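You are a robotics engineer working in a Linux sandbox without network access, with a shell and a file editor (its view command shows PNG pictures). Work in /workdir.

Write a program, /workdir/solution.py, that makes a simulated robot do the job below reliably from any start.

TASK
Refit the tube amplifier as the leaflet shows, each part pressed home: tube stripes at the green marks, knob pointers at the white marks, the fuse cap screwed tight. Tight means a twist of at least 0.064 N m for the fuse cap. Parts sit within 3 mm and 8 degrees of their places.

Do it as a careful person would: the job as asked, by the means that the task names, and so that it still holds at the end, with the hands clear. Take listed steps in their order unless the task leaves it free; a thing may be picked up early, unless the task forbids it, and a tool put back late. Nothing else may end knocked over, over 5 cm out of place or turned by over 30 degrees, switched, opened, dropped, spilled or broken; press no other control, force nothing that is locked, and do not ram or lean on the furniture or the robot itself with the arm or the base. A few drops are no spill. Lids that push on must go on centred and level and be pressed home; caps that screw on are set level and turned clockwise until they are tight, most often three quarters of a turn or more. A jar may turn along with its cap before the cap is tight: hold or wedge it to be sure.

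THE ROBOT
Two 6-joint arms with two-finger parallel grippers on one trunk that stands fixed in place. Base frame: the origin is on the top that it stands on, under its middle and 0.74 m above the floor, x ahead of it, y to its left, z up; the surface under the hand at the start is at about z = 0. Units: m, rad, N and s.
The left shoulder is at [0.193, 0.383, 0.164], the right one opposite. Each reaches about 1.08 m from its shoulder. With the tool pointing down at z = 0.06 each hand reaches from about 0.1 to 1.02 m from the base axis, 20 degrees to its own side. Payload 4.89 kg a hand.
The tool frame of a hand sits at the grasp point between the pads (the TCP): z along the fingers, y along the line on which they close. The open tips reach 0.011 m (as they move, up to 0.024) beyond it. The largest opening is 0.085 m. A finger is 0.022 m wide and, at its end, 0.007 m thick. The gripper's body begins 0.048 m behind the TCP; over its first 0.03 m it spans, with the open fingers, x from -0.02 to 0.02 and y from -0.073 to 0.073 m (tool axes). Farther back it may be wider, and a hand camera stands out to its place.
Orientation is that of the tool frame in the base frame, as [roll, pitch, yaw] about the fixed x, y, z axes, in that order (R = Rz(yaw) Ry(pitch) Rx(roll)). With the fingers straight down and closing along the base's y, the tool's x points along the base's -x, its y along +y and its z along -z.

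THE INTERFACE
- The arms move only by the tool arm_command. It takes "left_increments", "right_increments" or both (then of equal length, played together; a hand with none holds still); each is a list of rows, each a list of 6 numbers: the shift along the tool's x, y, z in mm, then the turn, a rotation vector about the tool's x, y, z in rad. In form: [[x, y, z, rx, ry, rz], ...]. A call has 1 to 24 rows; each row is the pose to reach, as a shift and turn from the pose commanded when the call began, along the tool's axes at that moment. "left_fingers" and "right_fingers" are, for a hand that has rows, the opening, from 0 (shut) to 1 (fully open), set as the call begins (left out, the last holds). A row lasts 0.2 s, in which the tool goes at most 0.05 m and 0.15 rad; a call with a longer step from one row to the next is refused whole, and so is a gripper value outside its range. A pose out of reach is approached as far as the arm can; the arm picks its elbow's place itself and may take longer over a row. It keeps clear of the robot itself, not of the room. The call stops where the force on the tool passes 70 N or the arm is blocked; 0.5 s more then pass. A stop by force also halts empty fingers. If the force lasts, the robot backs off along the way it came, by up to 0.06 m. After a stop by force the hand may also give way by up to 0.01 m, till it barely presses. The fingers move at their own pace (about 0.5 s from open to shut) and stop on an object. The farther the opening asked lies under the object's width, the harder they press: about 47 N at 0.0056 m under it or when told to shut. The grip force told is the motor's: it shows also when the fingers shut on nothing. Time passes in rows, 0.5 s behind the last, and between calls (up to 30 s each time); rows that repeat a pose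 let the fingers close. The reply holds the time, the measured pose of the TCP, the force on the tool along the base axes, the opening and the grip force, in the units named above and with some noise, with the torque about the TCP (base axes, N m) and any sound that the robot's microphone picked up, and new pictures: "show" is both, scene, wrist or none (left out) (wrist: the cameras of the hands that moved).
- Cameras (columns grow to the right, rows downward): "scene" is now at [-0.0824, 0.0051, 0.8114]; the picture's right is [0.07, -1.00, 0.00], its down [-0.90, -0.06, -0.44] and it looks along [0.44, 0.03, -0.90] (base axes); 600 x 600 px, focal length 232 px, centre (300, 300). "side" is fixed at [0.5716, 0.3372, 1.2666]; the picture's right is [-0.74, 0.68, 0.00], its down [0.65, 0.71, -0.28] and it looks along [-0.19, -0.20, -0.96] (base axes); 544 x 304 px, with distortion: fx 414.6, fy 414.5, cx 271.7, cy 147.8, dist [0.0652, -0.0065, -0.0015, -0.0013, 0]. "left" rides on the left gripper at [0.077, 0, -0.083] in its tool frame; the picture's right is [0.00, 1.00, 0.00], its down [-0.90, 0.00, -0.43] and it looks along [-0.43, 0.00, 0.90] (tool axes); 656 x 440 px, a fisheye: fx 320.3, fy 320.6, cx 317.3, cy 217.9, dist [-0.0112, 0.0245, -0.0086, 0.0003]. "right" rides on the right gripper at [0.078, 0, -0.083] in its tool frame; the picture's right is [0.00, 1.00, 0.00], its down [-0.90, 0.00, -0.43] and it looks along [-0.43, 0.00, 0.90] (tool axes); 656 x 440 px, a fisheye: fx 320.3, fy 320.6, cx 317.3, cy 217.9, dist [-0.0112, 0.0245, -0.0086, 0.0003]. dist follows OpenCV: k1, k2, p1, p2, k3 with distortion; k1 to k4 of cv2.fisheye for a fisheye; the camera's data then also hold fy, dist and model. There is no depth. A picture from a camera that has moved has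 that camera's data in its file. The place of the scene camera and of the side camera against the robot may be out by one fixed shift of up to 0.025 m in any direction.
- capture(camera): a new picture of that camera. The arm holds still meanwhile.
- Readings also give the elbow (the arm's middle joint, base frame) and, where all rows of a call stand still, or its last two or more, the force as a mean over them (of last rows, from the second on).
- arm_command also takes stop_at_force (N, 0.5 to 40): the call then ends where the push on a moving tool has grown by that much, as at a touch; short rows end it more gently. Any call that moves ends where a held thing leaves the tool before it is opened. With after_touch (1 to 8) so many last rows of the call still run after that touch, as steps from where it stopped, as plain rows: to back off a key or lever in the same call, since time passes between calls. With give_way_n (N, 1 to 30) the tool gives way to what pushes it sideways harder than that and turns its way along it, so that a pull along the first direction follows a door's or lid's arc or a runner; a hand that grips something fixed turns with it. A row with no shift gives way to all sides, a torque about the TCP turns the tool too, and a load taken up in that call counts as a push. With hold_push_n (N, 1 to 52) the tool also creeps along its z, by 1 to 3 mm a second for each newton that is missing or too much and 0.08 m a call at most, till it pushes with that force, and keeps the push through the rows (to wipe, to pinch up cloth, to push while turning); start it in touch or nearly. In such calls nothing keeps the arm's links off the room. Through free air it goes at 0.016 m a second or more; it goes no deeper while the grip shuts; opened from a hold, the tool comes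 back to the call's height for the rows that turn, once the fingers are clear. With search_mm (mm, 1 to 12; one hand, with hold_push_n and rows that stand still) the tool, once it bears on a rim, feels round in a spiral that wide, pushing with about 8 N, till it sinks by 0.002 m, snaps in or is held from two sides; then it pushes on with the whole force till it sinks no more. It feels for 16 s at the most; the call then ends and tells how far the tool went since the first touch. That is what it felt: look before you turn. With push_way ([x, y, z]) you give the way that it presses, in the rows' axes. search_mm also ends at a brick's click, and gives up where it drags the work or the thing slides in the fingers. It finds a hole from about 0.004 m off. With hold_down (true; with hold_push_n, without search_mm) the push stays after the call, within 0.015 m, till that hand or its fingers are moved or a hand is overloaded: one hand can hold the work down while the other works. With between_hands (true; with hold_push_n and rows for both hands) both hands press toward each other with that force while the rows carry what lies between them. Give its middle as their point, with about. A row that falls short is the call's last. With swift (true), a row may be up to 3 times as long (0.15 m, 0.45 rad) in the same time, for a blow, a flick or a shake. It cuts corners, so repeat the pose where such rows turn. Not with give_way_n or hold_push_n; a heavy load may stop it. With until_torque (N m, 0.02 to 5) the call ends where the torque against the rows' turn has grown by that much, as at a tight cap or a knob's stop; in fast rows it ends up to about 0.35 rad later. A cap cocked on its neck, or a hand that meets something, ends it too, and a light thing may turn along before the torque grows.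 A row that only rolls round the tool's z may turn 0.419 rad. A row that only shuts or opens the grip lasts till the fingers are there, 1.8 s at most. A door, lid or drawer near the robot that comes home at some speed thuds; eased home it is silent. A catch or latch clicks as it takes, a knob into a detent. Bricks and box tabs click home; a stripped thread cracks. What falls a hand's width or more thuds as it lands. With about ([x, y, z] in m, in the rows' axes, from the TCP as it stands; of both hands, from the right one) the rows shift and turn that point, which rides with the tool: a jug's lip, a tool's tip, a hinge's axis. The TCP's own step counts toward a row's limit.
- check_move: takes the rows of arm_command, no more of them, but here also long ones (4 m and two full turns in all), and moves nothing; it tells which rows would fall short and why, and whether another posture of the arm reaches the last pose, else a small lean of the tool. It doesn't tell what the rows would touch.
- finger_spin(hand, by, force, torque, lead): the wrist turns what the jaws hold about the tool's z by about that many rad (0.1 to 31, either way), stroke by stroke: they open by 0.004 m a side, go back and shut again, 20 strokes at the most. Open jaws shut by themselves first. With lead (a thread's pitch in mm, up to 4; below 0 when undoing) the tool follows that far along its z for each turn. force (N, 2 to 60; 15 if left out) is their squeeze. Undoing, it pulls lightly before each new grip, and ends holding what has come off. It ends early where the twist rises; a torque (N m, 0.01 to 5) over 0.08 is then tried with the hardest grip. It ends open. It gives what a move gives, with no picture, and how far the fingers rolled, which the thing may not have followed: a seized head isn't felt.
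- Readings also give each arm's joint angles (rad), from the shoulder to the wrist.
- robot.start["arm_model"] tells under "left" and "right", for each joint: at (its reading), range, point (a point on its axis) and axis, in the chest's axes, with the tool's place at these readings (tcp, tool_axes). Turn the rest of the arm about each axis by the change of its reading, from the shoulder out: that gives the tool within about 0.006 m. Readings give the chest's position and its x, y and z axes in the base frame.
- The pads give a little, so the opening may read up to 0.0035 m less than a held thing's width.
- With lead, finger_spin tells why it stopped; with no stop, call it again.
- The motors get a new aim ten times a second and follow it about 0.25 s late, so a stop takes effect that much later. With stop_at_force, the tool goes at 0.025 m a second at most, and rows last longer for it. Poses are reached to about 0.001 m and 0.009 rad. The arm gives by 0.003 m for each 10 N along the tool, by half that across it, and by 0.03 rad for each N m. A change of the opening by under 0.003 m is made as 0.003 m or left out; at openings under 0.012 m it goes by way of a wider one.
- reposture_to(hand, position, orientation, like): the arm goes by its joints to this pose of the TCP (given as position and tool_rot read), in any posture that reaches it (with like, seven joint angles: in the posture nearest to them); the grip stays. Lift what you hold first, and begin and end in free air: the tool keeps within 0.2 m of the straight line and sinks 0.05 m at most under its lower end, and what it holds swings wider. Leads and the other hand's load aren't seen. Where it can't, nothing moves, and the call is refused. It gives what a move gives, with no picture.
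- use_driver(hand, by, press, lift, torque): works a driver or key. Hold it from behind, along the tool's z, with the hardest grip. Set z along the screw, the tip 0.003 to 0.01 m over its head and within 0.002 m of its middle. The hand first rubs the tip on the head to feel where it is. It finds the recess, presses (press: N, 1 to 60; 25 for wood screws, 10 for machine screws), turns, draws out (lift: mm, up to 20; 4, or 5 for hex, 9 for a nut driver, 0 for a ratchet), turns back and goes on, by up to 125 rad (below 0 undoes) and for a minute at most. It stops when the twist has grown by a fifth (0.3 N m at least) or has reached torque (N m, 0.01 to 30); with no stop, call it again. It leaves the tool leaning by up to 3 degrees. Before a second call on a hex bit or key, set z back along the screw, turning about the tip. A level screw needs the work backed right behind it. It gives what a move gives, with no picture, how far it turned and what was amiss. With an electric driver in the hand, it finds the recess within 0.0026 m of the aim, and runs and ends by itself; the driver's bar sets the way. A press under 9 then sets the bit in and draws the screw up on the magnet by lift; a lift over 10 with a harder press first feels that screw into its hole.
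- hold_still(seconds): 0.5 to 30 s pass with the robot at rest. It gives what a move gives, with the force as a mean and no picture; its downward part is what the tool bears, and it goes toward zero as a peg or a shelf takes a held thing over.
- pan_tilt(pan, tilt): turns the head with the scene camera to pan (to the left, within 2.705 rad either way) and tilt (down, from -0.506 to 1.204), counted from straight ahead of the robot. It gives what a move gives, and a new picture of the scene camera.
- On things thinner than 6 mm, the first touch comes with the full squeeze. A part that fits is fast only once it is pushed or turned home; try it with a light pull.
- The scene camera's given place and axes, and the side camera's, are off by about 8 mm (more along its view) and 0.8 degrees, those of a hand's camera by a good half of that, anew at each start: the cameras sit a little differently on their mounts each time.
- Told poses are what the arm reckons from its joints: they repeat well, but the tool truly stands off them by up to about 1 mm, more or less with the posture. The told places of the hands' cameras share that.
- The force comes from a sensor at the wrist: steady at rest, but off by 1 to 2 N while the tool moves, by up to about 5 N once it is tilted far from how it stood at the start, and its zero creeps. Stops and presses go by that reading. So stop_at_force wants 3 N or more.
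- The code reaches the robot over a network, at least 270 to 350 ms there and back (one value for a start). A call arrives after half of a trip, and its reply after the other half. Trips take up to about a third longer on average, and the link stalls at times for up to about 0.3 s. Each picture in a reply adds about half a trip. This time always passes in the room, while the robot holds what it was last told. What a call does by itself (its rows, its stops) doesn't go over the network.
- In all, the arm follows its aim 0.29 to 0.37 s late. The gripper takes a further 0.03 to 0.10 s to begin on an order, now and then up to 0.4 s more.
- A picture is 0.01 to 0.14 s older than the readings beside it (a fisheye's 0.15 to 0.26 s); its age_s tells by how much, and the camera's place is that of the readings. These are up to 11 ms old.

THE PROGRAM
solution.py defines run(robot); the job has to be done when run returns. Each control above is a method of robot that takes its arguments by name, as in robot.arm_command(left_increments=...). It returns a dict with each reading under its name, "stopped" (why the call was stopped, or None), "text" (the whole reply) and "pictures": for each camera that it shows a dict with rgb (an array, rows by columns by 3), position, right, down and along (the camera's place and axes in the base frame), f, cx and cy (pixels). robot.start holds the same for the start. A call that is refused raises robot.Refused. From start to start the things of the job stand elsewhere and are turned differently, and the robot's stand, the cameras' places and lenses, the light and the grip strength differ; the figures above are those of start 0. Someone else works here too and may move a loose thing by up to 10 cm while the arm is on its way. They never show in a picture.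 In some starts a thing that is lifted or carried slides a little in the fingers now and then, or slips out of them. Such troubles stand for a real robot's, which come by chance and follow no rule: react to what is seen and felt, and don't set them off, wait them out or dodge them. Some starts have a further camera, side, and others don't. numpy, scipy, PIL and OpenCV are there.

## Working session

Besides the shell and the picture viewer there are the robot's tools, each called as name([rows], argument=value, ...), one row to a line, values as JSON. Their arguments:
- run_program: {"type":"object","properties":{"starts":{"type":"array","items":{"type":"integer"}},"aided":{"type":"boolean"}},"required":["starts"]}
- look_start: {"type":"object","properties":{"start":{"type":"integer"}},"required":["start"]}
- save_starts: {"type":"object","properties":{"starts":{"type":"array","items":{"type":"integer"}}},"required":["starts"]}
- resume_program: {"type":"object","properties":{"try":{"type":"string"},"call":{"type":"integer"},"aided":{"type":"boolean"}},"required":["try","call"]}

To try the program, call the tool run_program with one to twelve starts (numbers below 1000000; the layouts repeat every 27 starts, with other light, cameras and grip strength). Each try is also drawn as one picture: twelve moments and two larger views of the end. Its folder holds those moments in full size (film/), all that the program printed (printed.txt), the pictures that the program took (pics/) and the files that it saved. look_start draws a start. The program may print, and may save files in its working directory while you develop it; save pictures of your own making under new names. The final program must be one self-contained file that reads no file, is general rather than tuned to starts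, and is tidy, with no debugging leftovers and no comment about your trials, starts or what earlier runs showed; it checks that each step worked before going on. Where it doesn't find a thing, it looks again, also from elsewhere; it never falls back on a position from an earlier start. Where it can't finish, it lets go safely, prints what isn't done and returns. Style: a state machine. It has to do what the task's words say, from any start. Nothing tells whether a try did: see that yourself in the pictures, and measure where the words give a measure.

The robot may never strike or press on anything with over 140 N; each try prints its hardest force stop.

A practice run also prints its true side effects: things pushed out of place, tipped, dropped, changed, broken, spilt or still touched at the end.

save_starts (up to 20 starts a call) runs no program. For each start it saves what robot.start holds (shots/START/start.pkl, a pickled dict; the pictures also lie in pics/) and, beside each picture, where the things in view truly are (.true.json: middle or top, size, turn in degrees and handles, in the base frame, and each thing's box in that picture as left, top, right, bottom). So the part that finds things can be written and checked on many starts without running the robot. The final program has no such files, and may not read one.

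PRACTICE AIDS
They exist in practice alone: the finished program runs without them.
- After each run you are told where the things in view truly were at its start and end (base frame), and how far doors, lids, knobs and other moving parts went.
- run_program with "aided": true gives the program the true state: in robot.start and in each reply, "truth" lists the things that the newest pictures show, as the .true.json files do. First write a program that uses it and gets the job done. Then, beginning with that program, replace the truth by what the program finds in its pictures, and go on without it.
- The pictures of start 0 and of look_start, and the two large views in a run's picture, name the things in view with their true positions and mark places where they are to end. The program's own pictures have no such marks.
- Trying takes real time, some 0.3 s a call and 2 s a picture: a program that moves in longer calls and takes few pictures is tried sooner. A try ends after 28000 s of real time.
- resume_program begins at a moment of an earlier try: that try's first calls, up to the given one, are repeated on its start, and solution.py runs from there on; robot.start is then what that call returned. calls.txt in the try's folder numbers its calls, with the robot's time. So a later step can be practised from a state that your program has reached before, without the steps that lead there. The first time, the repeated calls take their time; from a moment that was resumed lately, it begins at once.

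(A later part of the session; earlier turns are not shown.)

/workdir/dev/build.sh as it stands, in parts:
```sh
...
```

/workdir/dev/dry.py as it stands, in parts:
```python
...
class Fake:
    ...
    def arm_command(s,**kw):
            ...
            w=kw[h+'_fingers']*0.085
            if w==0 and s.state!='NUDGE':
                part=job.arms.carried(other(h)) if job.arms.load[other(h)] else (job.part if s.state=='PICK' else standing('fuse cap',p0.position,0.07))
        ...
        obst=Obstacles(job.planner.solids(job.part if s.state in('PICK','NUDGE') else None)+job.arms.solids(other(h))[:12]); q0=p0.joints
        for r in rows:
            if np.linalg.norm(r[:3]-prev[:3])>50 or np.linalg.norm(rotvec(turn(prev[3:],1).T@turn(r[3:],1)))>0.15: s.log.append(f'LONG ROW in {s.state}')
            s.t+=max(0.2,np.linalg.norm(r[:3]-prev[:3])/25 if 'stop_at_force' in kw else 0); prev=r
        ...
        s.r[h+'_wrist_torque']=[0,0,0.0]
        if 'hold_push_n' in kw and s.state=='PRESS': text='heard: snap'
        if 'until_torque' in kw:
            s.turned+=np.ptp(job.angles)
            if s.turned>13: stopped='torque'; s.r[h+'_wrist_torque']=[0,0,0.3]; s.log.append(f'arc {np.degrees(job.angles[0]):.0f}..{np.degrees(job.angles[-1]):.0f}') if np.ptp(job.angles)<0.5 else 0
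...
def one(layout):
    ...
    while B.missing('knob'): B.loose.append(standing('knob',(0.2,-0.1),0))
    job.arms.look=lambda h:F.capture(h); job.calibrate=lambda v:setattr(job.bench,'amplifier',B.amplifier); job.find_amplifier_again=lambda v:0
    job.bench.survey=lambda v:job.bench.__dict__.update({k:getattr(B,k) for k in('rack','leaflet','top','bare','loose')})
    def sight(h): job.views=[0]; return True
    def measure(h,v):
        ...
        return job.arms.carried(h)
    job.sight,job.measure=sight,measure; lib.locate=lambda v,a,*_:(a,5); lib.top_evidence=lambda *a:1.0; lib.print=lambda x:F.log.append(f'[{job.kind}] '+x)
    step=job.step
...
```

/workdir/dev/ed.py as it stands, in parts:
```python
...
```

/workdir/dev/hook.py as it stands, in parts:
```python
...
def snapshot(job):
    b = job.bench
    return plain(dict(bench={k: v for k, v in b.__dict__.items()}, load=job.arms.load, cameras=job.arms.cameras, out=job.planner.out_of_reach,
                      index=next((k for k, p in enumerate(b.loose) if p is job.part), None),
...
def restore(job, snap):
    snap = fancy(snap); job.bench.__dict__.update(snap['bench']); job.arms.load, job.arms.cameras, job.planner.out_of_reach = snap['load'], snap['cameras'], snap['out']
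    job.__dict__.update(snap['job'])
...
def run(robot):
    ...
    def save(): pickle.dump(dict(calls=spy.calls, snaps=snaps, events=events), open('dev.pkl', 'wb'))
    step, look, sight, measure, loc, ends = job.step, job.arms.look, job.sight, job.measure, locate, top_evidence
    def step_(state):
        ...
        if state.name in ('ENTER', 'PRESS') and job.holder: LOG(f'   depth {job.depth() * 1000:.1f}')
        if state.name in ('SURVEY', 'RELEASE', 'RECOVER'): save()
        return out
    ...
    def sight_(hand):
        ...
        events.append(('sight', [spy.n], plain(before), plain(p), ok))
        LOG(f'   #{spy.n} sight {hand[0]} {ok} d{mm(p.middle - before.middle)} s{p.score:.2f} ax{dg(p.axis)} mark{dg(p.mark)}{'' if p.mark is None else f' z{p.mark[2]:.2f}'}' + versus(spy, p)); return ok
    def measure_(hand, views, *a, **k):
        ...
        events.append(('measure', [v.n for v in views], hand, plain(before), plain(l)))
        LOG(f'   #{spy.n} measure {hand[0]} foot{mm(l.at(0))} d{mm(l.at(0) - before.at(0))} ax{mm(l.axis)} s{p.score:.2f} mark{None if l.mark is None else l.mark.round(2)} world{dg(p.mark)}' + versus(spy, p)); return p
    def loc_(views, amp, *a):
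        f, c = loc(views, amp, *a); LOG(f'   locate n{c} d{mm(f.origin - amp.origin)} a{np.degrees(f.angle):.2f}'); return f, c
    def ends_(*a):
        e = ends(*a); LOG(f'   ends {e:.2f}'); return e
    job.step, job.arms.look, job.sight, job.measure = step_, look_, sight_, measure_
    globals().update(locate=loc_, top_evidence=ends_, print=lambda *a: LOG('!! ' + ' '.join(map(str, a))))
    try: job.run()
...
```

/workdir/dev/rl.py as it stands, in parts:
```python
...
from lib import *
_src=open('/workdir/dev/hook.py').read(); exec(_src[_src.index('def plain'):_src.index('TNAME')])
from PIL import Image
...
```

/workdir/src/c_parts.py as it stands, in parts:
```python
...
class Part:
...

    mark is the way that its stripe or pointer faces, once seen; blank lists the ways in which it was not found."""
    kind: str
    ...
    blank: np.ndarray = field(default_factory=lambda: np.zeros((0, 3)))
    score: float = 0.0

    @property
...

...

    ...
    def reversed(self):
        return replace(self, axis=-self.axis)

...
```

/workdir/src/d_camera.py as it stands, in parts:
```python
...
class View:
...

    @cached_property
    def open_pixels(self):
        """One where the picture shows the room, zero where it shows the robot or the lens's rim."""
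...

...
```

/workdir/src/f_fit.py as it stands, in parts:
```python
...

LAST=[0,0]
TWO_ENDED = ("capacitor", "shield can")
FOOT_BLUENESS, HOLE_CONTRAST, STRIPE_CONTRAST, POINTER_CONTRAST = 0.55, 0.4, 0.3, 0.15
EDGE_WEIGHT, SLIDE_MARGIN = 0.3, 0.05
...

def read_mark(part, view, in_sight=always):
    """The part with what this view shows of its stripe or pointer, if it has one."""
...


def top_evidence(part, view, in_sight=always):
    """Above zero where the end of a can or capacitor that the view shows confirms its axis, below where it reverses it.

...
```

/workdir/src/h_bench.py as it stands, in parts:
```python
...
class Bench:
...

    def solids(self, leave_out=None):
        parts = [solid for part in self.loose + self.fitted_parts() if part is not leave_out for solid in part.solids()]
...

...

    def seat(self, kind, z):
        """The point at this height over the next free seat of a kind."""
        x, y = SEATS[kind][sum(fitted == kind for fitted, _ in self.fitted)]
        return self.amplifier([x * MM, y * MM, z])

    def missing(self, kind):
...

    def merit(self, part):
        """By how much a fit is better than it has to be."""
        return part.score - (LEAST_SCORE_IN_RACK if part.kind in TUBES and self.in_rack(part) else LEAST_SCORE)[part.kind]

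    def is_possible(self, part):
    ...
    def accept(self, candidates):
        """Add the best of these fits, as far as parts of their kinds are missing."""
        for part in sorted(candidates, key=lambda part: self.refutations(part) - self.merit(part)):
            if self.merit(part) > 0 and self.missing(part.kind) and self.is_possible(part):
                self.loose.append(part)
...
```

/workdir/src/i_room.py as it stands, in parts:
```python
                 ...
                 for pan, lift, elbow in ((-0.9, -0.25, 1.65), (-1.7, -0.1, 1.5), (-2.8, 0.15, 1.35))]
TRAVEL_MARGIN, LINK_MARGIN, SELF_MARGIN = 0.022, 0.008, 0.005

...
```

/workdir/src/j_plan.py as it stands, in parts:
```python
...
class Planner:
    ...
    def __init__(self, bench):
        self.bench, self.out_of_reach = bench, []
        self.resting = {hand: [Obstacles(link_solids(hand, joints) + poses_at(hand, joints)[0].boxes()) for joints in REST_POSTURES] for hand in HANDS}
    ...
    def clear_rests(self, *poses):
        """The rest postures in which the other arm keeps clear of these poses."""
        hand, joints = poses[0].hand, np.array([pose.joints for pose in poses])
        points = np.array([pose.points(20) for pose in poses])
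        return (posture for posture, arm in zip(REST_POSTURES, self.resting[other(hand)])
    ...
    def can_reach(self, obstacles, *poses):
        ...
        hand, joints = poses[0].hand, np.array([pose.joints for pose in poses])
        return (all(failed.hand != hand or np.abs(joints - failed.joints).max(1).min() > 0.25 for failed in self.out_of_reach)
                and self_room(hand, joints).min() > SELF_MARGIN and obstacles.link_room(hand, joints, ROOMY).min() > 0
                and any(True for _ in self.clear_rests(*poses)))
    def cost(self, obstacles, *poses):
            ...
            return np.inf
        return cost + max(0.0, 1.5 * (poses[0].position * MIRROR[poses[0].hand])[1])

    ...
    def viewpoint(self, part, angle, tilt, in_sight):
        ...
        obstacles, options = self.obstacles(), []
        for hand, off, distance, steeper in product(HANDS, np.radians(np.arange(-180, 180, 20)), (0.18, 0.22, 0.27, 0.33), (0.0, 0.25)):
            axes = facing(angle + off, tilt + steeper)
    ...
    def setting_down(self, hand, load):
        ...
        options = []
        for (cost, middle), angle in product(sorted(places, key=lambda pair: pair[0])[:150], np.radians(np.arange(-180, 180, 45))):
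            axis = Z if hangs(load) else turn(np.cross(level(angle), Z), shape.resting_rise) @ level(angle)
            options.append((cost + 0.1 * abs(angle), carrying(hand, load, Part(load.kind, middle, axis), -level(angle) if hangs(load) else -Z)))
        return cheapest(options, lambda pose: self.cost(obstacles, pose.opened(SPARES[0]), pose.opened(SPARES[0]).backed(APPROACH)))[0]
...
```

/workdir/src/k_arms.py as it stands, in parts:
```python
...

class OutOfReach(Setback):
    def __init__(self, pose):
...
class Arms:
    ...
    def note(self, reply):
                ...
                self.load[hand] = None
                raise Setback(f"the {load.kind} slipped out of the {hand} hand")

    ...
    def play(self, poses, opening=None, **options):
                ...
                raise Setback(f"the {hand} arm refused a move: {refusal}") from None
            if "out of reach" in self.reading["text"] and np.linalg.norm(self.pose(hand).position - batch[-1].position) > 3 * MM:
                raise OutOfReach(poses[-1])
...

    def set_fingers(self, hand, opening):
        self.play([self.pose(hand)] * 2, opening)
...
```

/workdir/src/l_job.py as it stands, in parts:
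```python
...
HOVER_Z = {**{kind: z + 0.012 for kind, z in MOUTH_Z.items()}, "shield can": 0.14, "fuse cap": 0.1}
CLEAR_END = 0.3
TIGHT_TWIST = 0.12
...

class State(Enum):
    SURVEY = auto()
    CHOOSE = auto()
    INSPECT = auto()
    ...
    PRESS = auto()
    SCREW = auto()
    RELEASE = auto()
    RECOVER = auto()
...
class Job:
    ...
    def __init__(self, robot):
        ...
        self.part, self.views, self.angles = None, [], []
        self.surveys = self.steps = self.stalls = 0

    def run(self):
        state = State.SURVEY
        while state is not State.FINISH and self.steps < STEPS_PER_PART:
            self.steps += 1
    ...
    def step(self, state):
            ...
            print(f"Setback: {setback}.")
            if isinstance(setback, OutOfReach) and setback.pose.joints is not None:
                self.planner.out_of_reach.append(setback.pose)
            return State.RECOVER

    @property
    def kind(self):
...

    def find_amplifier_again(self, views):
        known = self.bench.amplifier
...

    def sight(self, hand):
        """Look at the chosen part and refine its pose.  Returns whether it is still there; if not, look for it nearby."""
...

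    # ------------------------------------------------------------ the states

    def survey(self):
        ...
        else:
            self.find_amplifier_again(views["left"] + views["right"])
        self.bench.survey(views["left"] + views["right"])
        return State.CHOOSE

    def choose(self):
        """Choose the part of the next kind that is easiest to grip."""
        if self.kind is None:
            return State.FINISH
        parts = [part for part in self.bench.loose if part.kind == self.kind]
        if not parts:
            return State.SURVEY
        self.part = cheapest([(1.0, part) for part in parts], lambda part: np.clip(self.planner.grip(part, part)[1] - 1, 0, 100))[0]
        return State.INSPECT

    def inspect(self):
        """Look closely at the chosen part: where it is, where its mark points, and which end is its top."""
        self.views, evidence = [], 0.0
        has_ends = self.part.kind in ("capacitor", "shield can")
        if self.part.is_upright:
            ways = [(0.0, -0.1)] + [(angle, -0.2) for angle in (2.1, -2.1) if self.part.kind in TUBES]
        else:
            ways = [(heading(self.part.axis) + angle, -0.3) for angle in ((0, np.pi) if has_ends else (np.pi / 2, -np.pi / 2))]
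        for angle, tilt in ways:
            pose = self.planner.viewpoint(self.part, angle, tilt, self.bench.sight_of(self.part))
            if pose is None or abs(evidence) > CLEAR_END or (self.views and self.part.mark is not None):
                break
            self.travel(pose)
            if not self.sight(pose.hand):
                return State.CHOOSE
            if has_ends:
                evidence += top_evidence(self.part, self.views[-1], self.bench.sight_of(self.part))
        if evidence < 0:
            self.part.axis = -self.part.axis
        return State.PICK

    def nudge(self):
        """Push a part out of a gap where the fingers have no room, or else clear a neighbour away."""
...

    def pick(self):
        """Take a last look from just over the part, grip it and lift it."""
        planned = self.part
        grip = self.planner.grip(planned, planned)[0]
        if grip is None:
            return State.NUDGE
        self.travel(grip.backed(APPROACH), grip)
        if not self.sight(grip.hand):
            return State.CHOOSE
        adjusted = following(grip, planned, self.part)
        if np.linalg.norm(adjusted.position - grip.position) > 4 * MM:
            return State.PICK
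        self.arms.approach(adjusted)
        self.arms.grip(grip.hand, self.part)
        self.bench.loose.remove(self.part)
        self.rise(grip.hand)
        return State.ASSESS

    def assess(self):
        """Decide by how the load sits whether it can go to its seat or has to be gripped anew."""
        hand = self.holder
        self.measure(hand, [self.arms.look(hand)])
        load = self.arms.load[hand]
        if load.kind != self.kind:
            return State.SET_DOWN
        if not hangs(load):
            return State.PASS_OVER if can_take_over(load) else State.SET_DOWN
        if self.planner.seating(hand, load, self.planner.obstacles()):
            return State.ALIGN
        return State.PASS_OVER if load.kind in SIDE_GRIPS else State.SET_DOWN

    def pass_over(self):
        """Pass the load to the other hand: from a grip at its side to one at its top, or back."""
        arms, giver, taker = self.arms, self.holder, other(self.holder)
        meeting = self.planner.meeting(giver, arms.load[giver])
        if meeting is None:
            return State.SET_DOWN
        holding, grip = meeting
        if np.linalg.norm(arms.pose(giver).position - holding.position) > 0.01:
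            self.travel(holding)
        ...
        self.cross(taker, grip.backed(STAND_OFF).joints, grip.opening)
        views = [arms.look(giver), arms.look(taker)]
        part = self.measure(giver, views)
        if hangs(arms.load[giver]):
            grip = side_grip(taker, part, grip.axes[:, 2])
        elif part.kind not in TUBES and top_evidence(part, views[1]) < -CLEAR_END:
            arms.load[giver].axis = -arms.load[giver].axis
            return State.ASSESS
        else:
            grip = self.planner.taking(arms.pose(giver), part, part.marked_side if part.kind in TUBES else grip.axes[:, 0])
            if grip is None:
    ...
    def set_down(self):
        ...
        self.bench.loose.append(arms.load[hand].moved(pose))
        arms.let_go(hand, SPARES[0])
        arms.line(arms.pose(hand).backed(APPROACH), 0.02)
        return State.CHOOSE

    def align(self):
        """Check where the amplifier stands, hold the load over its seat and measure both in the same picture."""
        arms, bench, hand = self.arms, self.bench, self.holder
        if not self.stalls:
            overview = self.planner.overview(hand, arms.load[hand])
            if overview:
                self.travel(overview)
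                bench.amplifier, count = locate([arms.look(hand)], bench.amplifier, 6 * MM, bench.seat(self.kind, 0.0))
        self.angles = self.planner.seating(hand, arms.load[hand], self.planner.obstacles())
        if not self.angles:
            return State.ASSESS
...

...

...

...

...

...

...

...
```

```bash
cd /workdir/dev; cat > tmp.py <<'E'
from ed import sub
# ends
s=open('/workdir/src/f_fit.py').read()
b=s.index('def top_evidence(')
s=s[:b]+'''def topness(kind, view, end, axes):
    """From 1 where an end looks like a top to -1 where it looks like a foot.

    The top of a can has a small hole and its foot is wide open; only the foot of a capacitor is blue."""
    circle = level(np.linspace(0, 2 * np.pi, 24, endpoint=False)) @ axes.T
    if kind == "capacitor":
        return np.tanh(5 * (FOOT_BLUENESS - np.median(view.sample(view.tint, end + 4 * MM * circle) @ (-1, 1, -0.3))))
    middles = end + np.array(list(product(np.arange(-3, 3.1, 0.5), np.arange(-1, 1.1, 0.5)))) @ axes.T[:2] * MM
    rings = view.sample(view.tint, middles[:, None, None] + np.array([2.5, 5.8, 9.8, 13])[:, None, None] * MM * circle)
    inner, rim, outer = np.median(np.linalg.norm(np.diff(rings, axis=1) / (0.1, 0.1, 0.3), axis=-1), -1).T
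    return np.tanh(2 * ((rim - (inner + outer) / 2).max() - HOLE_CONTRAST))


def read_end(part, view, in_sight):
    """A can or capacitor with what this view shows of its nearer end, its axis reversed if the views so far call for it."""
    side = np.sign((view.place - part.middle) @ part.axis)
    end, axes = part.middle + side * part.shape.length / 2 * part.axis, frame_about(part.axis, view.place - part.middle)
    slant, face = unit(view.place - end) @ part.axis, end + 7 * MM * np.vstack([axes.T[:2], -axes.T[:2]])
    if side * slant < 0.3 or not (view.shows(face) & in_sight(face, view.place)).all():
        return part
    part = replace(part, certainty=part.certainty + slant * topness(part.kind, view, end, axes))
    return part if part.certainty >= 0 else part.reversed()


def read_details(part, view, in_sight=always):
    """The part with what this view shows of its stripe, its pointer or its ends."""
    if part.kind in TUBES:
        return read_stripe(part, view, in_sight)
    if part.kind in TWO_ENDED:
        return read_end(part, view, in_sight)
    return read_pointer(part, view) if part.kind == "knob" else part
'''
a=s.index('def read_mark('); s=s[:a]+s[s.index('def topness('):]
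s=s.replace("LAST=[0,0]\n","").replace("= 0.55, 0.4, 0.3, 0.15","= 0.48, 0.5, 0.3, 0.15")
open('/workdir/src/f_fit.py','w').write(s)
sub('c','''    mark is the way that its stripe or pointer faces, once seen; blank lists the ways in which it was not found."""''',
'''    mark is the way that its stripe or pointer faces, once seen; blank lists the ways in which it was not found;
    certainty sums up how clearly its ends were told apart."""''')
sub('c','    score: float = 0.0\n','    certainty: float = 0.0\n    score: float = 0.0\n')
sub('c','replace(self, axis=-self.axis)','replace(self, axis=-self.axis, certainty=-self.certainty)')
sub('h','''    def merit(self, part):
        """By how much a fit is better than it has to be."""
        return part.score - (LEAST_SCORE_IN_RACK if part.kind in TUBES and self.in_rack(part) else LEAST_SCORE)[part.kind]
''','''    def least_score(self, part):
        """How well a part has to fit the views of a survey to be believed."""
        return (LEAST_SCORE_IN_RACK if part.kind in TUBES and self.in_rack(part) else LEAST_SCORE)[part.kind]
''')
sub('h','''key=lambda part: self.refutations(part) - self.merit(part)):
            if self.merit(part) > 0 and''','''key=lambda part: self.refutations(part) + self.least_score(part) - part.score):
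            if part.score > self.least_score(part) and''')
sub('h','''    def seat(self, kind, z):
        """The point at this height over the next free seat of a kind."""
        x, y = SEATS[kind][sum(fitted == kind for fitted, _ in self.fitted)]
        return self.amplifier([x * MM, y * MM, z])
''','''    def on_amplifier(self, part):
        return part.middle[2] > DECK_Z and self.large_solids()[0].distance(at_height(part.middle, DECK_Z / 2)) < 0

    def next_seat(self, kind):
        return SEATS[kind][sum(fitted == kind for fitted, _ in self.fitted)]

    def seat(self, kind, z):
        """The point at this height over the next free seat of a kind."""
        return self.amplifier([*np.multiply(self.next_seat(kind), MM), z])
''')
# arms
sub('i','TRAVEL_MARGIN, LINK_MARGIN, SELF_MARGIN = 0.022, 0.008, 0.005','TRAVEL_MARGIN, LINK_MARGIN, SELF_MARGIN = 0.022, 0.008, 0.03')
sub('j','self_room(hand, joints).min() > SELF_MARGIN and','self_room(hand, joints).min() > SELF_MARGIN / 3 and')
sub('j','''        return cost + max(0.0, 1.5 * (poses[0].position * MIRROR[poses[0].hand])[1])''',
'''        hand, joints = poses[0].hand, np.array([pose.joints for pose in poses])
        return cost + max(0.0, 1.5 * (poses[0].position * MIRROR[hand])[1]) + max(0.0, 200 * (SELF_MARGIN - self_room(hand, joints).min()))''')
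sub('j','(0.18, 0.22, 0.27, 0.33), (0.0, 0.25)):','(0.18, 0.22, 0.27, 0.33), (0.0, 0.25, 0.5)):')
sub('k','''class OutOfReach(Setback):''','''class Dropped(Setback):
    """A load has left its hand."""


class OutOfReach(Setback):''')
sub('k','raise Setback(f"the {load.kind} slipped','raise Dropped(f"the {load.kind} slipped')
sub('k','''            if "out of reach" in self.reading["text"] and np.linalg.norm(self.pose(hand).position - batch[-1].position) > 3 * MM:''',
'''            if "out of reach" in self.reading["text"] and not self.pose(hand).is_near(batch[-1], 3 * MM):''')
sub('b','''    @cached_property
    def joints(self):''','''    def is_near(self, pose, distance):
        """Whether the fingers lie within this distance of those of another pose."""
        marks = np.vstack([np.zeros(3), 0.05 * np.eye(3)])
        return np.linalg.norm(self(marks) - pose(marks), axis=1).max() < distance

    @cached_property
    def joints(self):''')
sub('k','''    def set_fingers(self''','''    def push(self, hand, force, poses=None, **options):
        """Push straight down with this force while the tool stands still or goes through these poses."""
        pose = self.pose(hand)
        return self.play(poses or [pose] * 3, hold_push_n=force, push_way=(-Z @ pose.axes).tolist(), **options)

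    def press(self, hand, forces):
        """Push down ever harder till something snaps.  Returns whether it did."""
        for force in forces:
            if not self.snaps:
                self.push(hand, force)
        return self.snaps > 0

    def set_fingers(self''')
E
python tmp.py; python - <<'E'
s=open('/workdir/src/l_job.py').read()
def sub(a,b):
    global s
    assert s.count(a)==1,(s.count(a),a); s=s.replace(a,b)
def between(a,b,new):
    global s
    i=s.index(a); j=s.index(b,i); s=s[:i]+new+s[j:]
between('CLEAR_END = 0.3','\n\nclass State','''# The push under which a part finds into its seat, how deep it then is at least, and the pushes that take it home.
LEAD_IN = {**dict.fromkeys(SEATS, 14), "capacitor": 25, "fuse": 6}
ENTERED = 4 * MM
GRIP_PUSHES, TOP_PUSHES = (25, 35), (38, 52)
# What is tried after one, two and three failures at a seat: a shift along the camera's heading, and a turn.
TRIMS = [(0.0, 0.0), (0.0, 0.0), (1.2 * MM, 0.07), (-1.2 * MM, -0.07)]
CERTAIN = 0.3
TIGHT_TWIST, LEAST_TURN = 0.12, 4.5
STEPS_PER_PART = 150
''')
sub("    SCREW = auto()\n","    TAMP = auto()\n    SCREW = auto()\n")
sub('''        self.surveys = self.steps = self.stalls = 0
''','''        self.surveys = self.steps = self.failures = 0
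        self.needs_survey = True
''')
sub('''                self.planner.out_of_reach.append(setback.pose)
''','''                self.planner.out_of_reach.append(setback.pose)
            self.needs_survey |= isinstance(setback, Dropped)
            self.failures += 1
''')
between('    def sight(self, hand):','    # ------------------------------------------------------------ the states','''    def lose_track(self):
        """Note that the chosen part is not where it was thought to be."""
        self.bench.loose.remove(self.part)
        self.bench.mistakes.append(self.part)

    def sight(self, hand):
        """Look at the chosen part and refine its pose.  Returns whether it is still there; if not, look for it nearby."""
        bench, part, view = self.bench, self.part, self.arms.look(hand)
        seen = bench.refit(part, [view], 3 * MM, part.kind in TWO_ENDED and part.certainty < CERTAIN)
        if seen.score < 0.55 * bench.least_score(seen):
            self.lose_track()
            bench.find_flat([view], TableMap([view], 0.015, bench.large_solids()), 2)
            self.needs_survey = bench.missing(part.kind) > 0
            return False
        self.views = (self.views if gap(seen.middle, part.middle) < 3 * MM else []) + [view]
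        if len(self.views) > 1:
            seen = bench.refit(seen, self.views, MM)
        self.part = bench.loose[bench.loose.index(part)] = read_details(seen, view, bench.sight_of(part))
        return True

    def measure(self, hand, views):
        """Find out how a hand's load sits in its fingers.  Returns the load in the base frame."""
        pose = self.arms.pose(hand)
        part = fit_held(self.arms.carried(hand), pose.axes, views)
        for view in views:
            part = read_details(part, view)
        self.arms.load[hand] = part.relative(pose)
        return part

    # ------------------------------------------------------------ working at a seat

    def placing(self, z):
        """The pose that holds the load over its seat, with its foot at this height."""
        shift, swing = TRIMS[self.failures % len(TRIMS)]
        foot = self.bench.seat(self.kind, z) + shift * level(self.angles[0])
        return placing(self.holder, self.arms.load[self.holder], foot, self.angles[0] + swing * (self.kind in MARK_HEADING))

    def depth(self):
        """How far the load's foot is below the mouth of its seat."""
        return self.bench.seat(self.kind, MOUTH_Z[self.kind])[2] - self.arms.carried(self.holder).at(0.0)[2]

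    def stroke(self, angles, **options):
        """Take the cap anew at the first of these headings, and turn it through them.  Returns whether the robot stopped."""
        arms, hand = self.arms, self.holder
        cap = standing(self.kind, self.bench.seat(self.kind, 0.0), arms.carried(hand).at(0.0)[2])
        if abs(wrap(heading(arms.pose(hand).axes[:, 0]) - angles[0])) > 0.2:
            arms.let_go(hand, RELEASE_SPARE)
            arms.line(top_grip(hand, cap, level(angles[0])))
            arms.grip(hand, cap)
        return arms.push(hand, 4, [placing(hand, arms.load[hand], cap.at(0.0), angle) for angle in angles], **options)

    def is_tight(self, slack):
        """Turn the cap on in small steps, and tell whether the twist rises from its slack reading to that of a tight cap."""
        arms, hand = self.arms, self.holder
        for _ in range(8):
            if arms.twist(hand) - slack > TIGHT_TWIST:
                return True
            arms.play([arms.pose(hand).rolled(0.015)] * 2)
        return False

    def note_fitted(self, hand):
        self.bench.fitted.append((self.kind, self.bench.next_seat(self.kind)))
        self.steps = self.failures = 0
        self.rise(hand)

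''')
sub('''        self.bench.survey(views["left"] + views["right"])
''','''        self.bench.survey(views["left"] + views["right"])
        self.needs_survey = False
''')
between('    def choose(self):','    def nudge(self):','''    def choose(self):
        """Choose what is in the way on the amplifier, or else the part of the next kind that is easiest to grip."""
        bench = self.bench
        if self.kind is None:
            return State.FINISH
        parts = list(filter(bench.on_amplifier, bench.loose)) or [part for part in bench.loose if part.kind == self.kind]
        if self.needs_survey or not parts:
            return State.SURVEY
        self.part = cheapest([(1.0, part) for part in parts], lambda part: np.clip(self.planner.grip(part, part)[1] - 1, 0, 100))[0]
        return State.INSPECT

    def inspect(self):
        """Look closely at the chosen part: where it is, where its mark points, and which end is its top."""
        kind, along, self.views = self.part.kind, heading(self.part.axis), []
        if self.part.is_upright:
            ways = [(0.0, -0.1)] + [(angle, -0.2) for angle in (2.1, -2.1) if kind in TUBES]
        elif kind in TUBES:
            ways = [(along + np.pi / 2, -0.55), (along - np.pi / 2, -0.55)]
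        else:
            ways = [(along, -0.3), (along + np.pi, -0.3)]
        for angle, tilt in ways:
            if self.views and (self.part.mark is not None or self.part.certainty > CERTAIN):
                break
            pose = self.planner.viewpoint(self.part, angle, tilt, self.bench.sight_of(self.part))
            if pose is not None:
                self.travel(pose)
                if not self.sight(pose.hand):
                    return State.CHOOSE
        return State.PICK

''')
between('    def pick(self):','    def pass_over(self):','''    def pick(self):
        """Take a last look from just over the part, grip it and lift it."""
        planned = self.part
        grip = self.planner.grip(planned, planned)[0]
        if grip is None:
            return State.NUDGE
        self.travel(grip.backed(APPROACH), grip)
        if not self.sight(grip.hand):
            return State.CHOOSE
        adjusted = following(grip, planned, self.part)
        if self.part.axis @ planned.axis < 0 or not adjusted.is_near(grip, 5 * MM):
            return State.PICK
        try:
            self.arms.approach(adjusted)
            self.arms.grip(grip.hand, self.part)
        except Setback:
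            self.lose_track()
            self.needs_survey = True
            raise
        self.bench.loose.remove(self.part)
        self.failures = 0
        self.rise(grip.hand)
        return State.ASSESS

    def assess(self):
        """Decide by how the load sits whether it can go to its seat or has to be gripped anew."""
        hand = self.holder
        if hangs(self.arms.load[hand]):
            self.measure(hand, [self.arms.look(hand)])
        load = self.arms.load[hand]
        if load.kind != self.kind or self.failures >= len(TRIMS):
            return State.SET_DOWN
        if not hangs(load):
            return State.PASS_OVER if can_take_over(load) else State.SET_DOWN
        if self.planner.seating(hand, load, self.planner.obstacles()):
            return State.ALIGN
        return State.PASS_OVER if load.kind in SIDE_GRIPS else State.SET_DOWN

''')
sub('''        views = [arms.look(giver), arms.look(taker)]
        part = self.measure(giver, views)
        if hangs(arms.load[giver]):
            grip = side_grip(taker, part, grip.axes[:, 2])
        elif part.kind not in TUBES and top_evidence(part, views[1]) < -CLEAR_END:
            arms.load[giver].axis = -arms.load[giver].axis
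            return State.ASSESS
        else:
''','''        expected = arms.carried(giver)
        part = self.measure(giver, [arms.look(giver), arms.look(taker)])
        if part.axis @ expected.axis < 0.98:
            return State.ASSESS
        if hangs(arms.load[giver]):
            grip = side_grip(taker, part, grip.axes[:, 2])
        else:
''')
sub('''np.linalg.norm(arms.pose(giver).position - holding.position) > 0.01:''','''not arms.pose(giver).is_near(holding, 0.01):''')
between('    def align(self):','    def recover(self):','''    def align(self):
        """Check where the amplifier stands, hold the load over its seat and measure both in the same picture."""
        arms, bench, hand = self.arms, self.bench, self.holder
        overview = self.planner.overview(hand, arms.load[hand])
        if overview:
            self.travel(overview)
            self.find_amplifier_again([arms.look(hand)], 2)
        self.angles = self.planner.seating(hand, arms.load[hand], self.planner.obstacles())
        if not self.angles:
            return State.ASSESS
        self.travel(self.placing(HOVER_Z[self.kind]), self.placing(RELEASE_Z[self.kind]))
        view = arms.look(hand)
        bench.amplifier = locate([view], bench.amplifier, 3 * MM, bench.seat(self.kind, 0.0))[0]
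        self.measure(hand, [view])
        self.angles = self.planner.seating(hand, arms.load[hand], self.planner.obstacles())
        return State.ENTER if self.angles else State.ASSESS

    def enter(self):
        """Lower the load till it bears on something.  One that touches early has slid down in the fingers."""
        arms, hand, kind = self.arms, self.holder, self.kind
        arms.snaps = 0
        arms.approach(self.placing(HOVER_Z[kind] - 4 * MM))
        if kind == "shield can":
            arms.approach(self.placing(MOUTH_Z[kind] + 8 * MM))
        arms.line(self.placing(RELEASE_Z[kind] - (0 if kind == "fuse" else 2 * MM)), 2 * MM, stop_at_force=5)
        if self.depth() < -MM:
            arms.load[hand].middle += self.depth() * arms.load[hand].axis
        return State.SCREW if kind == "fuse cap" else State.PRESS

    def press(self):
        """Press the load home, feeling for the way in if it rests on the rim."""
        arms, hand, kind = self.arms, self.holder, self.kind
        if self.depth() < ENTERED:
            arms.push(hand, LEAD_IN[kind])
        if self.depth() < ENTERED and kind != "capacitor":
            arms.push(hand, max(LEAD_IN[kind], 8), search_mm=3)
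        if self.depth() < ENTERED and not arms.snaps:
            arms.line(self.placing(HOVER_Z[kind]), 5 * MM)
            raise Setback(f"the {kind} did not go into its seat")
        return State.RELEASE if kind != "fuse" and arms.press(hand, GRIP_PUSHES) else State.TAMP

    def tamp(self):
        """Let the part go in its seat, press on its top with shut fingers, and feel whether it is home."""
        arms, hand, kind = self.arms, self.holder, self.kind
        top = self.bench.seat(kind, HOME_Z[kind] + SHAPES[kind].length)
        home = Pose(hand, top, frame_about(-Z, arms.pose(hand).axes[:, 0])).backed(finger_reach(0.0))
        arms.let_go(hand, RELEASE_SPARE)
        arms.line(home.shifted(0.028 * Z), 0.01)
        arms.set_fingers(hand, 0.0)
        arms.line(home.shifted(-6 * MM * Z), 2 * MM, stop_at_force=4)
        snapped = arms.press(hand, (5,) if kind == "fuse" else TOP_PUSHES)
        excess = arms.pose(hand).position[2] - home.position[2]
        arms.line(home.shifted(0.028 * Z), 0.01)
        if snapped or -4 * MM < excess < 2 * MM:
            self.note_fitted(hand)
            return State.CHOOSE
        if excess > 0:
            self.bench.loose.append(standing(kind, top, HOME_Z[kind] + excess))
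        self.needs_survey = excess < 0
        raise Setback(f"the {kind} is not home")

    def screw(self):
        """Turn the cap clockwise, stroke by stroke, till it is tight.  One that is tight too soon is cocked, and is undone."""
        arms, hand, turned = self.arms, self.holder, 0.0
        angles, slack = np.arange(self.angles[0], self.angles[-1], -0.05), arms.twist(hand)
        while turned < 8 * np.pi:
            tight = self.stroke(angles, until_torque=TIGHT_TWIST) and self.is_tight(slack)
            turned += wrap(angles[0] - heading(arms.pose(hand).axes[:, 0]))
            if tight:
                break
        if tight and turned > LEAST_TURN:
            return State.RELEASE
        for _ in range(int(min(turned, LEAST_TURN) / np.ptp(angles)) + 2):
            self.stroke(angles[::-1])
        raise Setback("the fuse cap did not take the thread")

    def release(self):
        """Let the fitted part go and lift the hand clear of it."""
        hand = self.holder
        self.arms.let_go(hand, RELEASE_SPARE)
        self.note_fitted(hand)
        return State.CHOOSE

''')
sub('''        return State.CHOOSE if self.bench.rack else State.SURVEY''','''        return State.CHOOSE''')
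between('    def find_amplifier_again(self','    def lose_track','''    def find_amplifier_again(self, views, least):
        """Refine the amplifier's frame by at least so many sightings of its landmarks.  If it was moved, go by its deck first."""
        known = self.bench.amplifier
        frame, count = locate(views, known, 6 * MM, known.origin)
        if count < least:
            frame = fit_plate(views, "deck", DECK_CORNERS, known, 0.06, 0.2)[0]
            frame, count = locate(views, frame, 8 * MM, frame.origin)
        if count < least:
            raise Setback("the amplifier was not made out")
        self.bench.amplifier = frame

''')
sub('self.find_amplifier_again(views["left"] + views["right"])','self.find_amplifier_again(views["left"] + views["right"], 6)')
sub("        state = State.SURVEY\n","        state = State.CHOOSE\n")
open('/workdir/src/l_job.py','w').write(s)
E
cd /workdir; dev/build.sh final
```

```text
2249 solution.py
```

```bash
cd /workdir/dev; cat > tmp.py <<'E'
from ed import sub
sub('l','self.surveys = self.steps = self.failures = 0','self.surveys = self.steps = self.failures = self.stalls = 0')
sub('l','''            if isinstance(setback, OutOfReach) and setback.pose.joints is not None:
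                self.planner.out_of_reach.append(setback.pose)
''','''            if isinstance(setback, OutOfReach):
                self.planner.avoid(setback.pose)
''')
sub('j','self.bench, self.out_of_reach = bench, []','self.bench, self.avoided = bench, []')
sub('j','''    def solids(self, leave_out=None):''','''    def avoid(self, pose):
        """Keep away from a pose that did not work out."""
        if pose.joints is not None:
            self.avoided.append(pose)

    def solids(self, leave_out=None):''')
sub('j','for failed in self.out_of_reach)','for failed in self.avoided)')
sub('l','TRIMS[self.failures % len(TRIMS)]','TRIMS[self.stalls % len(TRIMS)]')
sub('l','''        self.steps = self.failures = 0
        self.rise(hand)
''','''        self.steps = self.stalls = 0
        self.planner.avoided.clear()
        self.rise(hand)
''')
sub('l','''            self.lose_track()
            self.needs_survey = True
''','''            self.lose_track()
            self.planner.avoid(grip)
            self.needs_survey = True
''')
sub('l','''        self.failures = 0
        self.rise(grip.hand)''','''        self.failures = self.stalls = 0
        self.rise(grip.hand)''')
sub('l','self.steps = self.stalls = 0\n        self.planner','self.steps = 0\n        self.planner')
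sub('l','''        return State.PASS_OVER if load.kind in SIDE_GRIPS else State.SET_DOWN
''','''        self.failures += 1
        return State.PASS_OVER if load.kind in SIDE_GRIPS else State.SET_DOWN
''')
sub('l','self.failures >= len(TRIMS)','self.failures >= FAILURES_PER_PICK')
sub('l','STEPS_PER_PART = 150','FAILURES_PER_PICK, STEPS_PER_PART = 5, 150')
sub('l','ENTERED = 4 * MM\n','ENTERED = {**dict.fromkeys(SEATS, 4 * MM), "fuse cap": 3 * MM}\n')
sub('l','"capacitor": 25, "fuse": 6}','"capacitor": 25, "fuse": 6, "fuse cap": 6}')
sub('l','        return State.SCREW if kind == "fuse cap" else State.PRESS\n','        return State.PRESS\n')
sub('l','''        if self.depth() < ENTERED:
            arms.push(hand, LEAD_IN[kind])
        if self.depth() < ENTERED and kind != "capacitor":
            arms.push(hand, max(LEAD_IN[kind], 8), search_mm=3)
        if self.depth() < ENTERED and not arms.snaps:
            arms.line(self.placing(HOVER_Z[kind]), 5 * MM)
            raise Setback(f"the {kind} did not go into its seat")
''','''        if self.depth() < ENTERED[kind]:
            arms.push(hand, LEAD_IN[kind])
        if self.depth() < ENTERED[kind] and kind != "capacitor":
            arms.push(hand, max(LEAD_IN[kind], 8), search_mm=3)
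        if self.depth() < ENTERED[kind] and not arms.snaps:
            self.stalls += 1
            raise Setback(f"the {kind} did not go into its seat")
        if kind == "fuse cap":
            return State.SCREW
''')
sub('l','angles[0])) > 0.2:','angles[0])) > 0.08:')
sub('l','for _ in range(8):\n            if arms.twist','for _ in range(10):\n            if arms.twist')
sub('l','''        known = self.bench.amplifier
        frame, count = locate(views, known, 6 * MM, known.origin)''','''        known = self.bench.amplifier
        frame, count = locate(views, known, 6 * MM, known.origin)''')
sub('l','''        if count < least:
            raise Setback("the amplifier was not made out")
        self.bench.amplifier = frame
''','''        if count >= least:
            self.bench.amplifier = frame
''')
sub('l','''        arms.let_go(hand, SPARES[0])
        arms.line(arms.pose(hand).backed(APPROACH), 0.02)
''','''        self.planner.avoided.clear()
        arms.let_go(hand, SPARES[0])
        arms.line(arms.pose(hand).backed(APPROACH), 0.02)
''')
sub('j','''        for (cost, middle), angle in product(sorted(places, key=lambda pair: pair[0])[:150], np.radians(np.arange(-180, 180, 45))):''',
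'''        for (cost, middle), angle, drop in product(sorted(places, key=lambda pair: pair[0])[:150], np.radians(np.arange(-180, 180, 45)), (0, 0.01, 0.025)):''')
sub('j','''            options.append((cost + 0.1 * abs(angle), carrying(hand, load, Part(load.kind, middle, axis), -level(angle) if hangs(load) else -Z)))''',
'''            pose = carrying(hand, load, Part(load.kind, middle + drop * Z, axis), -level(angle) if hangs(load) else -Z)
            options.append((cost + 0.1 * abs(angle) + 800 * drop, pose))''')
H='/workdir/dev/hook.py'
sub(H,'out=job.planner.out_of_reach','out=job.planner.avoided'); sub(H,'job.planner.out_of_reach = snap','job.planner.avoided = snap')
sub(H,'step, look, sight, measure, loc, ends = job.step, job.arms.look, job.sight, job.measure, locate, top_evidence','step, look, sight, measure, loc = job.step, job.arms.look, job.sight, job.measure, locate')
sub(H,'''    def ends_(*a):
        e = ends(*a); LOG(f'   ends {e:.2f}'); return e
''','')
sub(H,'top_evidence=ends_, ','')
sub(H,"ax{dg(p.axis)} mark{dg(p.mark)}{'' if p.mark is None else f' z{p.mark[2]:.2f}'}'","ax{dg(p.axis)}{f' c{p.certainty:.2f}' if p.certainty else ''}{'' if p.mark is None else f' mark{dg(p.mark)} z{p.mark[2]:.2f}'}'")
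sub(H,"s{p.score:.2f} mark{None if l.mark is None else l.mark.round(2)} world{dg(p.mark)}'","s{p.score:.2f}{f' c{p.certainty:.2f}' if p.certainty else ''}{'' if l.mark is None else f' mark{l.mark.round(2)} world{dg(p.mark)}'}'")
sub(H,"if state.name in ('SURVEY', 'RELEASE', 'RECOVER'): save()","if state.name in ('SURVEY', 'RELEASE', 'RECOVER', 'TAMP'): save()")
D='/workdir/dev/dry.py'
sub(D,"job.find_amplifier_again=lambda v:0","job.find_amplifier_again=lambda *v:0")
sub(D,"def sight(h): job.views=[0]; return True","def sight(h): job.views=[0]; job.part.certainty=1.0*(job.part.kind in TWO_ENDED); return True")
sub(D," lib.top_evidence=lambda *a:1.0;","")
sub(D,"if w==0 and s.state!='NUDGE':","if w==0 and s.state not in('NUDGE','TAMP'):")
sub(D,"        for r in rows:\n","        if s.state=='TAMP' and 'stop_at_force' in kw: rows=rows[rows[:,2]<28.5]\n        for r in rows:\n")
sub(D,"s.turned+=np.ptp(job.angles)","s.turned+=abs(rows[-1,5])")
sub(D,"if 'hold_push_n' in kw and s.state=='PRESS': text","if kw.get('hold_push_n',0)>20 and s.state=='PRESS': text")
E
python tmp.py; cd ..; dev/build.sh; cd dev; python - <<'E'
from rl import *
R=Run('018_start1')
print([R.calls[n][2]['left_wrist_torque'][2] for n in range(790,934) if R.calls[n][0]=='arm_command' and R.calls[n][2]['left_grip_width']>0.025])
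E
export OMP_NUM_THREADS=1 OPENBLAS_NUM_THREADS=1; (timeout 570 python dry.py 0 2 4 6 8 10 11 12 13 26 2>&1 | cut -c1-400)
```

```text
2350 solution.py
[0.06, 0.05, 0.05, 0.03, 0.06, 0.06, 0.05, 0.04, 0.03, 0.05, 0.04, 0.04, 0.04, 0.04, 0.04, 0.07, 0.06, 0.05, 0.06, 0.05, 0.05, 0.02, 0.05, 0.05, 0.05, 0.04, 0.04, 0.04, 0.05, 0.07, 0.05, 0.05, 0.05, 0.06, 0.06, 0.06, 0.06, 0.05, 0.07, 0.06, 0.07, 0.07, 0.07, 0.07]
0 cpu45 t1325 n550 {'PASS_OVER': 6} [] 
2 cpu49 t1514 n602 {'PASS_OVER': 10, 'NUDGE': 1, 'SET_DOWN': 2, 'RECOVER': 1} ['[shield can] Setback: the right arm fell short of [0.096 0.153 0.053].'] 
4 cpu38 t1685 n653 {'PASS_OVER': 11, 'NUDGE': 1, 'SET_DOWN': 1} [] 
6 cpu40 t1753 n682 {'PASS_OVER': 14, 'SET_DOWN': 2} [] 
8 cpu42 t1603 n638 {'PASS_OVER': 13} [] 
10 cpu38 t1560 n622 {'PASS_OVER': 12} [] 
11 cpu61 t1680 n665 {'PASS_OVER': 15, 'SET_DOWN': 1} ['no ik SET_DOWN [0.109 0.14  0.028]'] 
12 cpu58 t1643 n632 {'PASS_OVER': 10, 'NUDGE': 1, 'SET_DOWN': 1} [] 
13 cpu56 t1600 n634 {'PASS_OVER': 11, 'NUDGE': 1, 'SET_DOWN': 1} [] 
26 cpu71 t1478 n590 {'PASS_OVER': 8, 'NUDGE': 1} ['TOUCH RELEASE red tube left -0 [0.304 0.05  0.124]'] 
```

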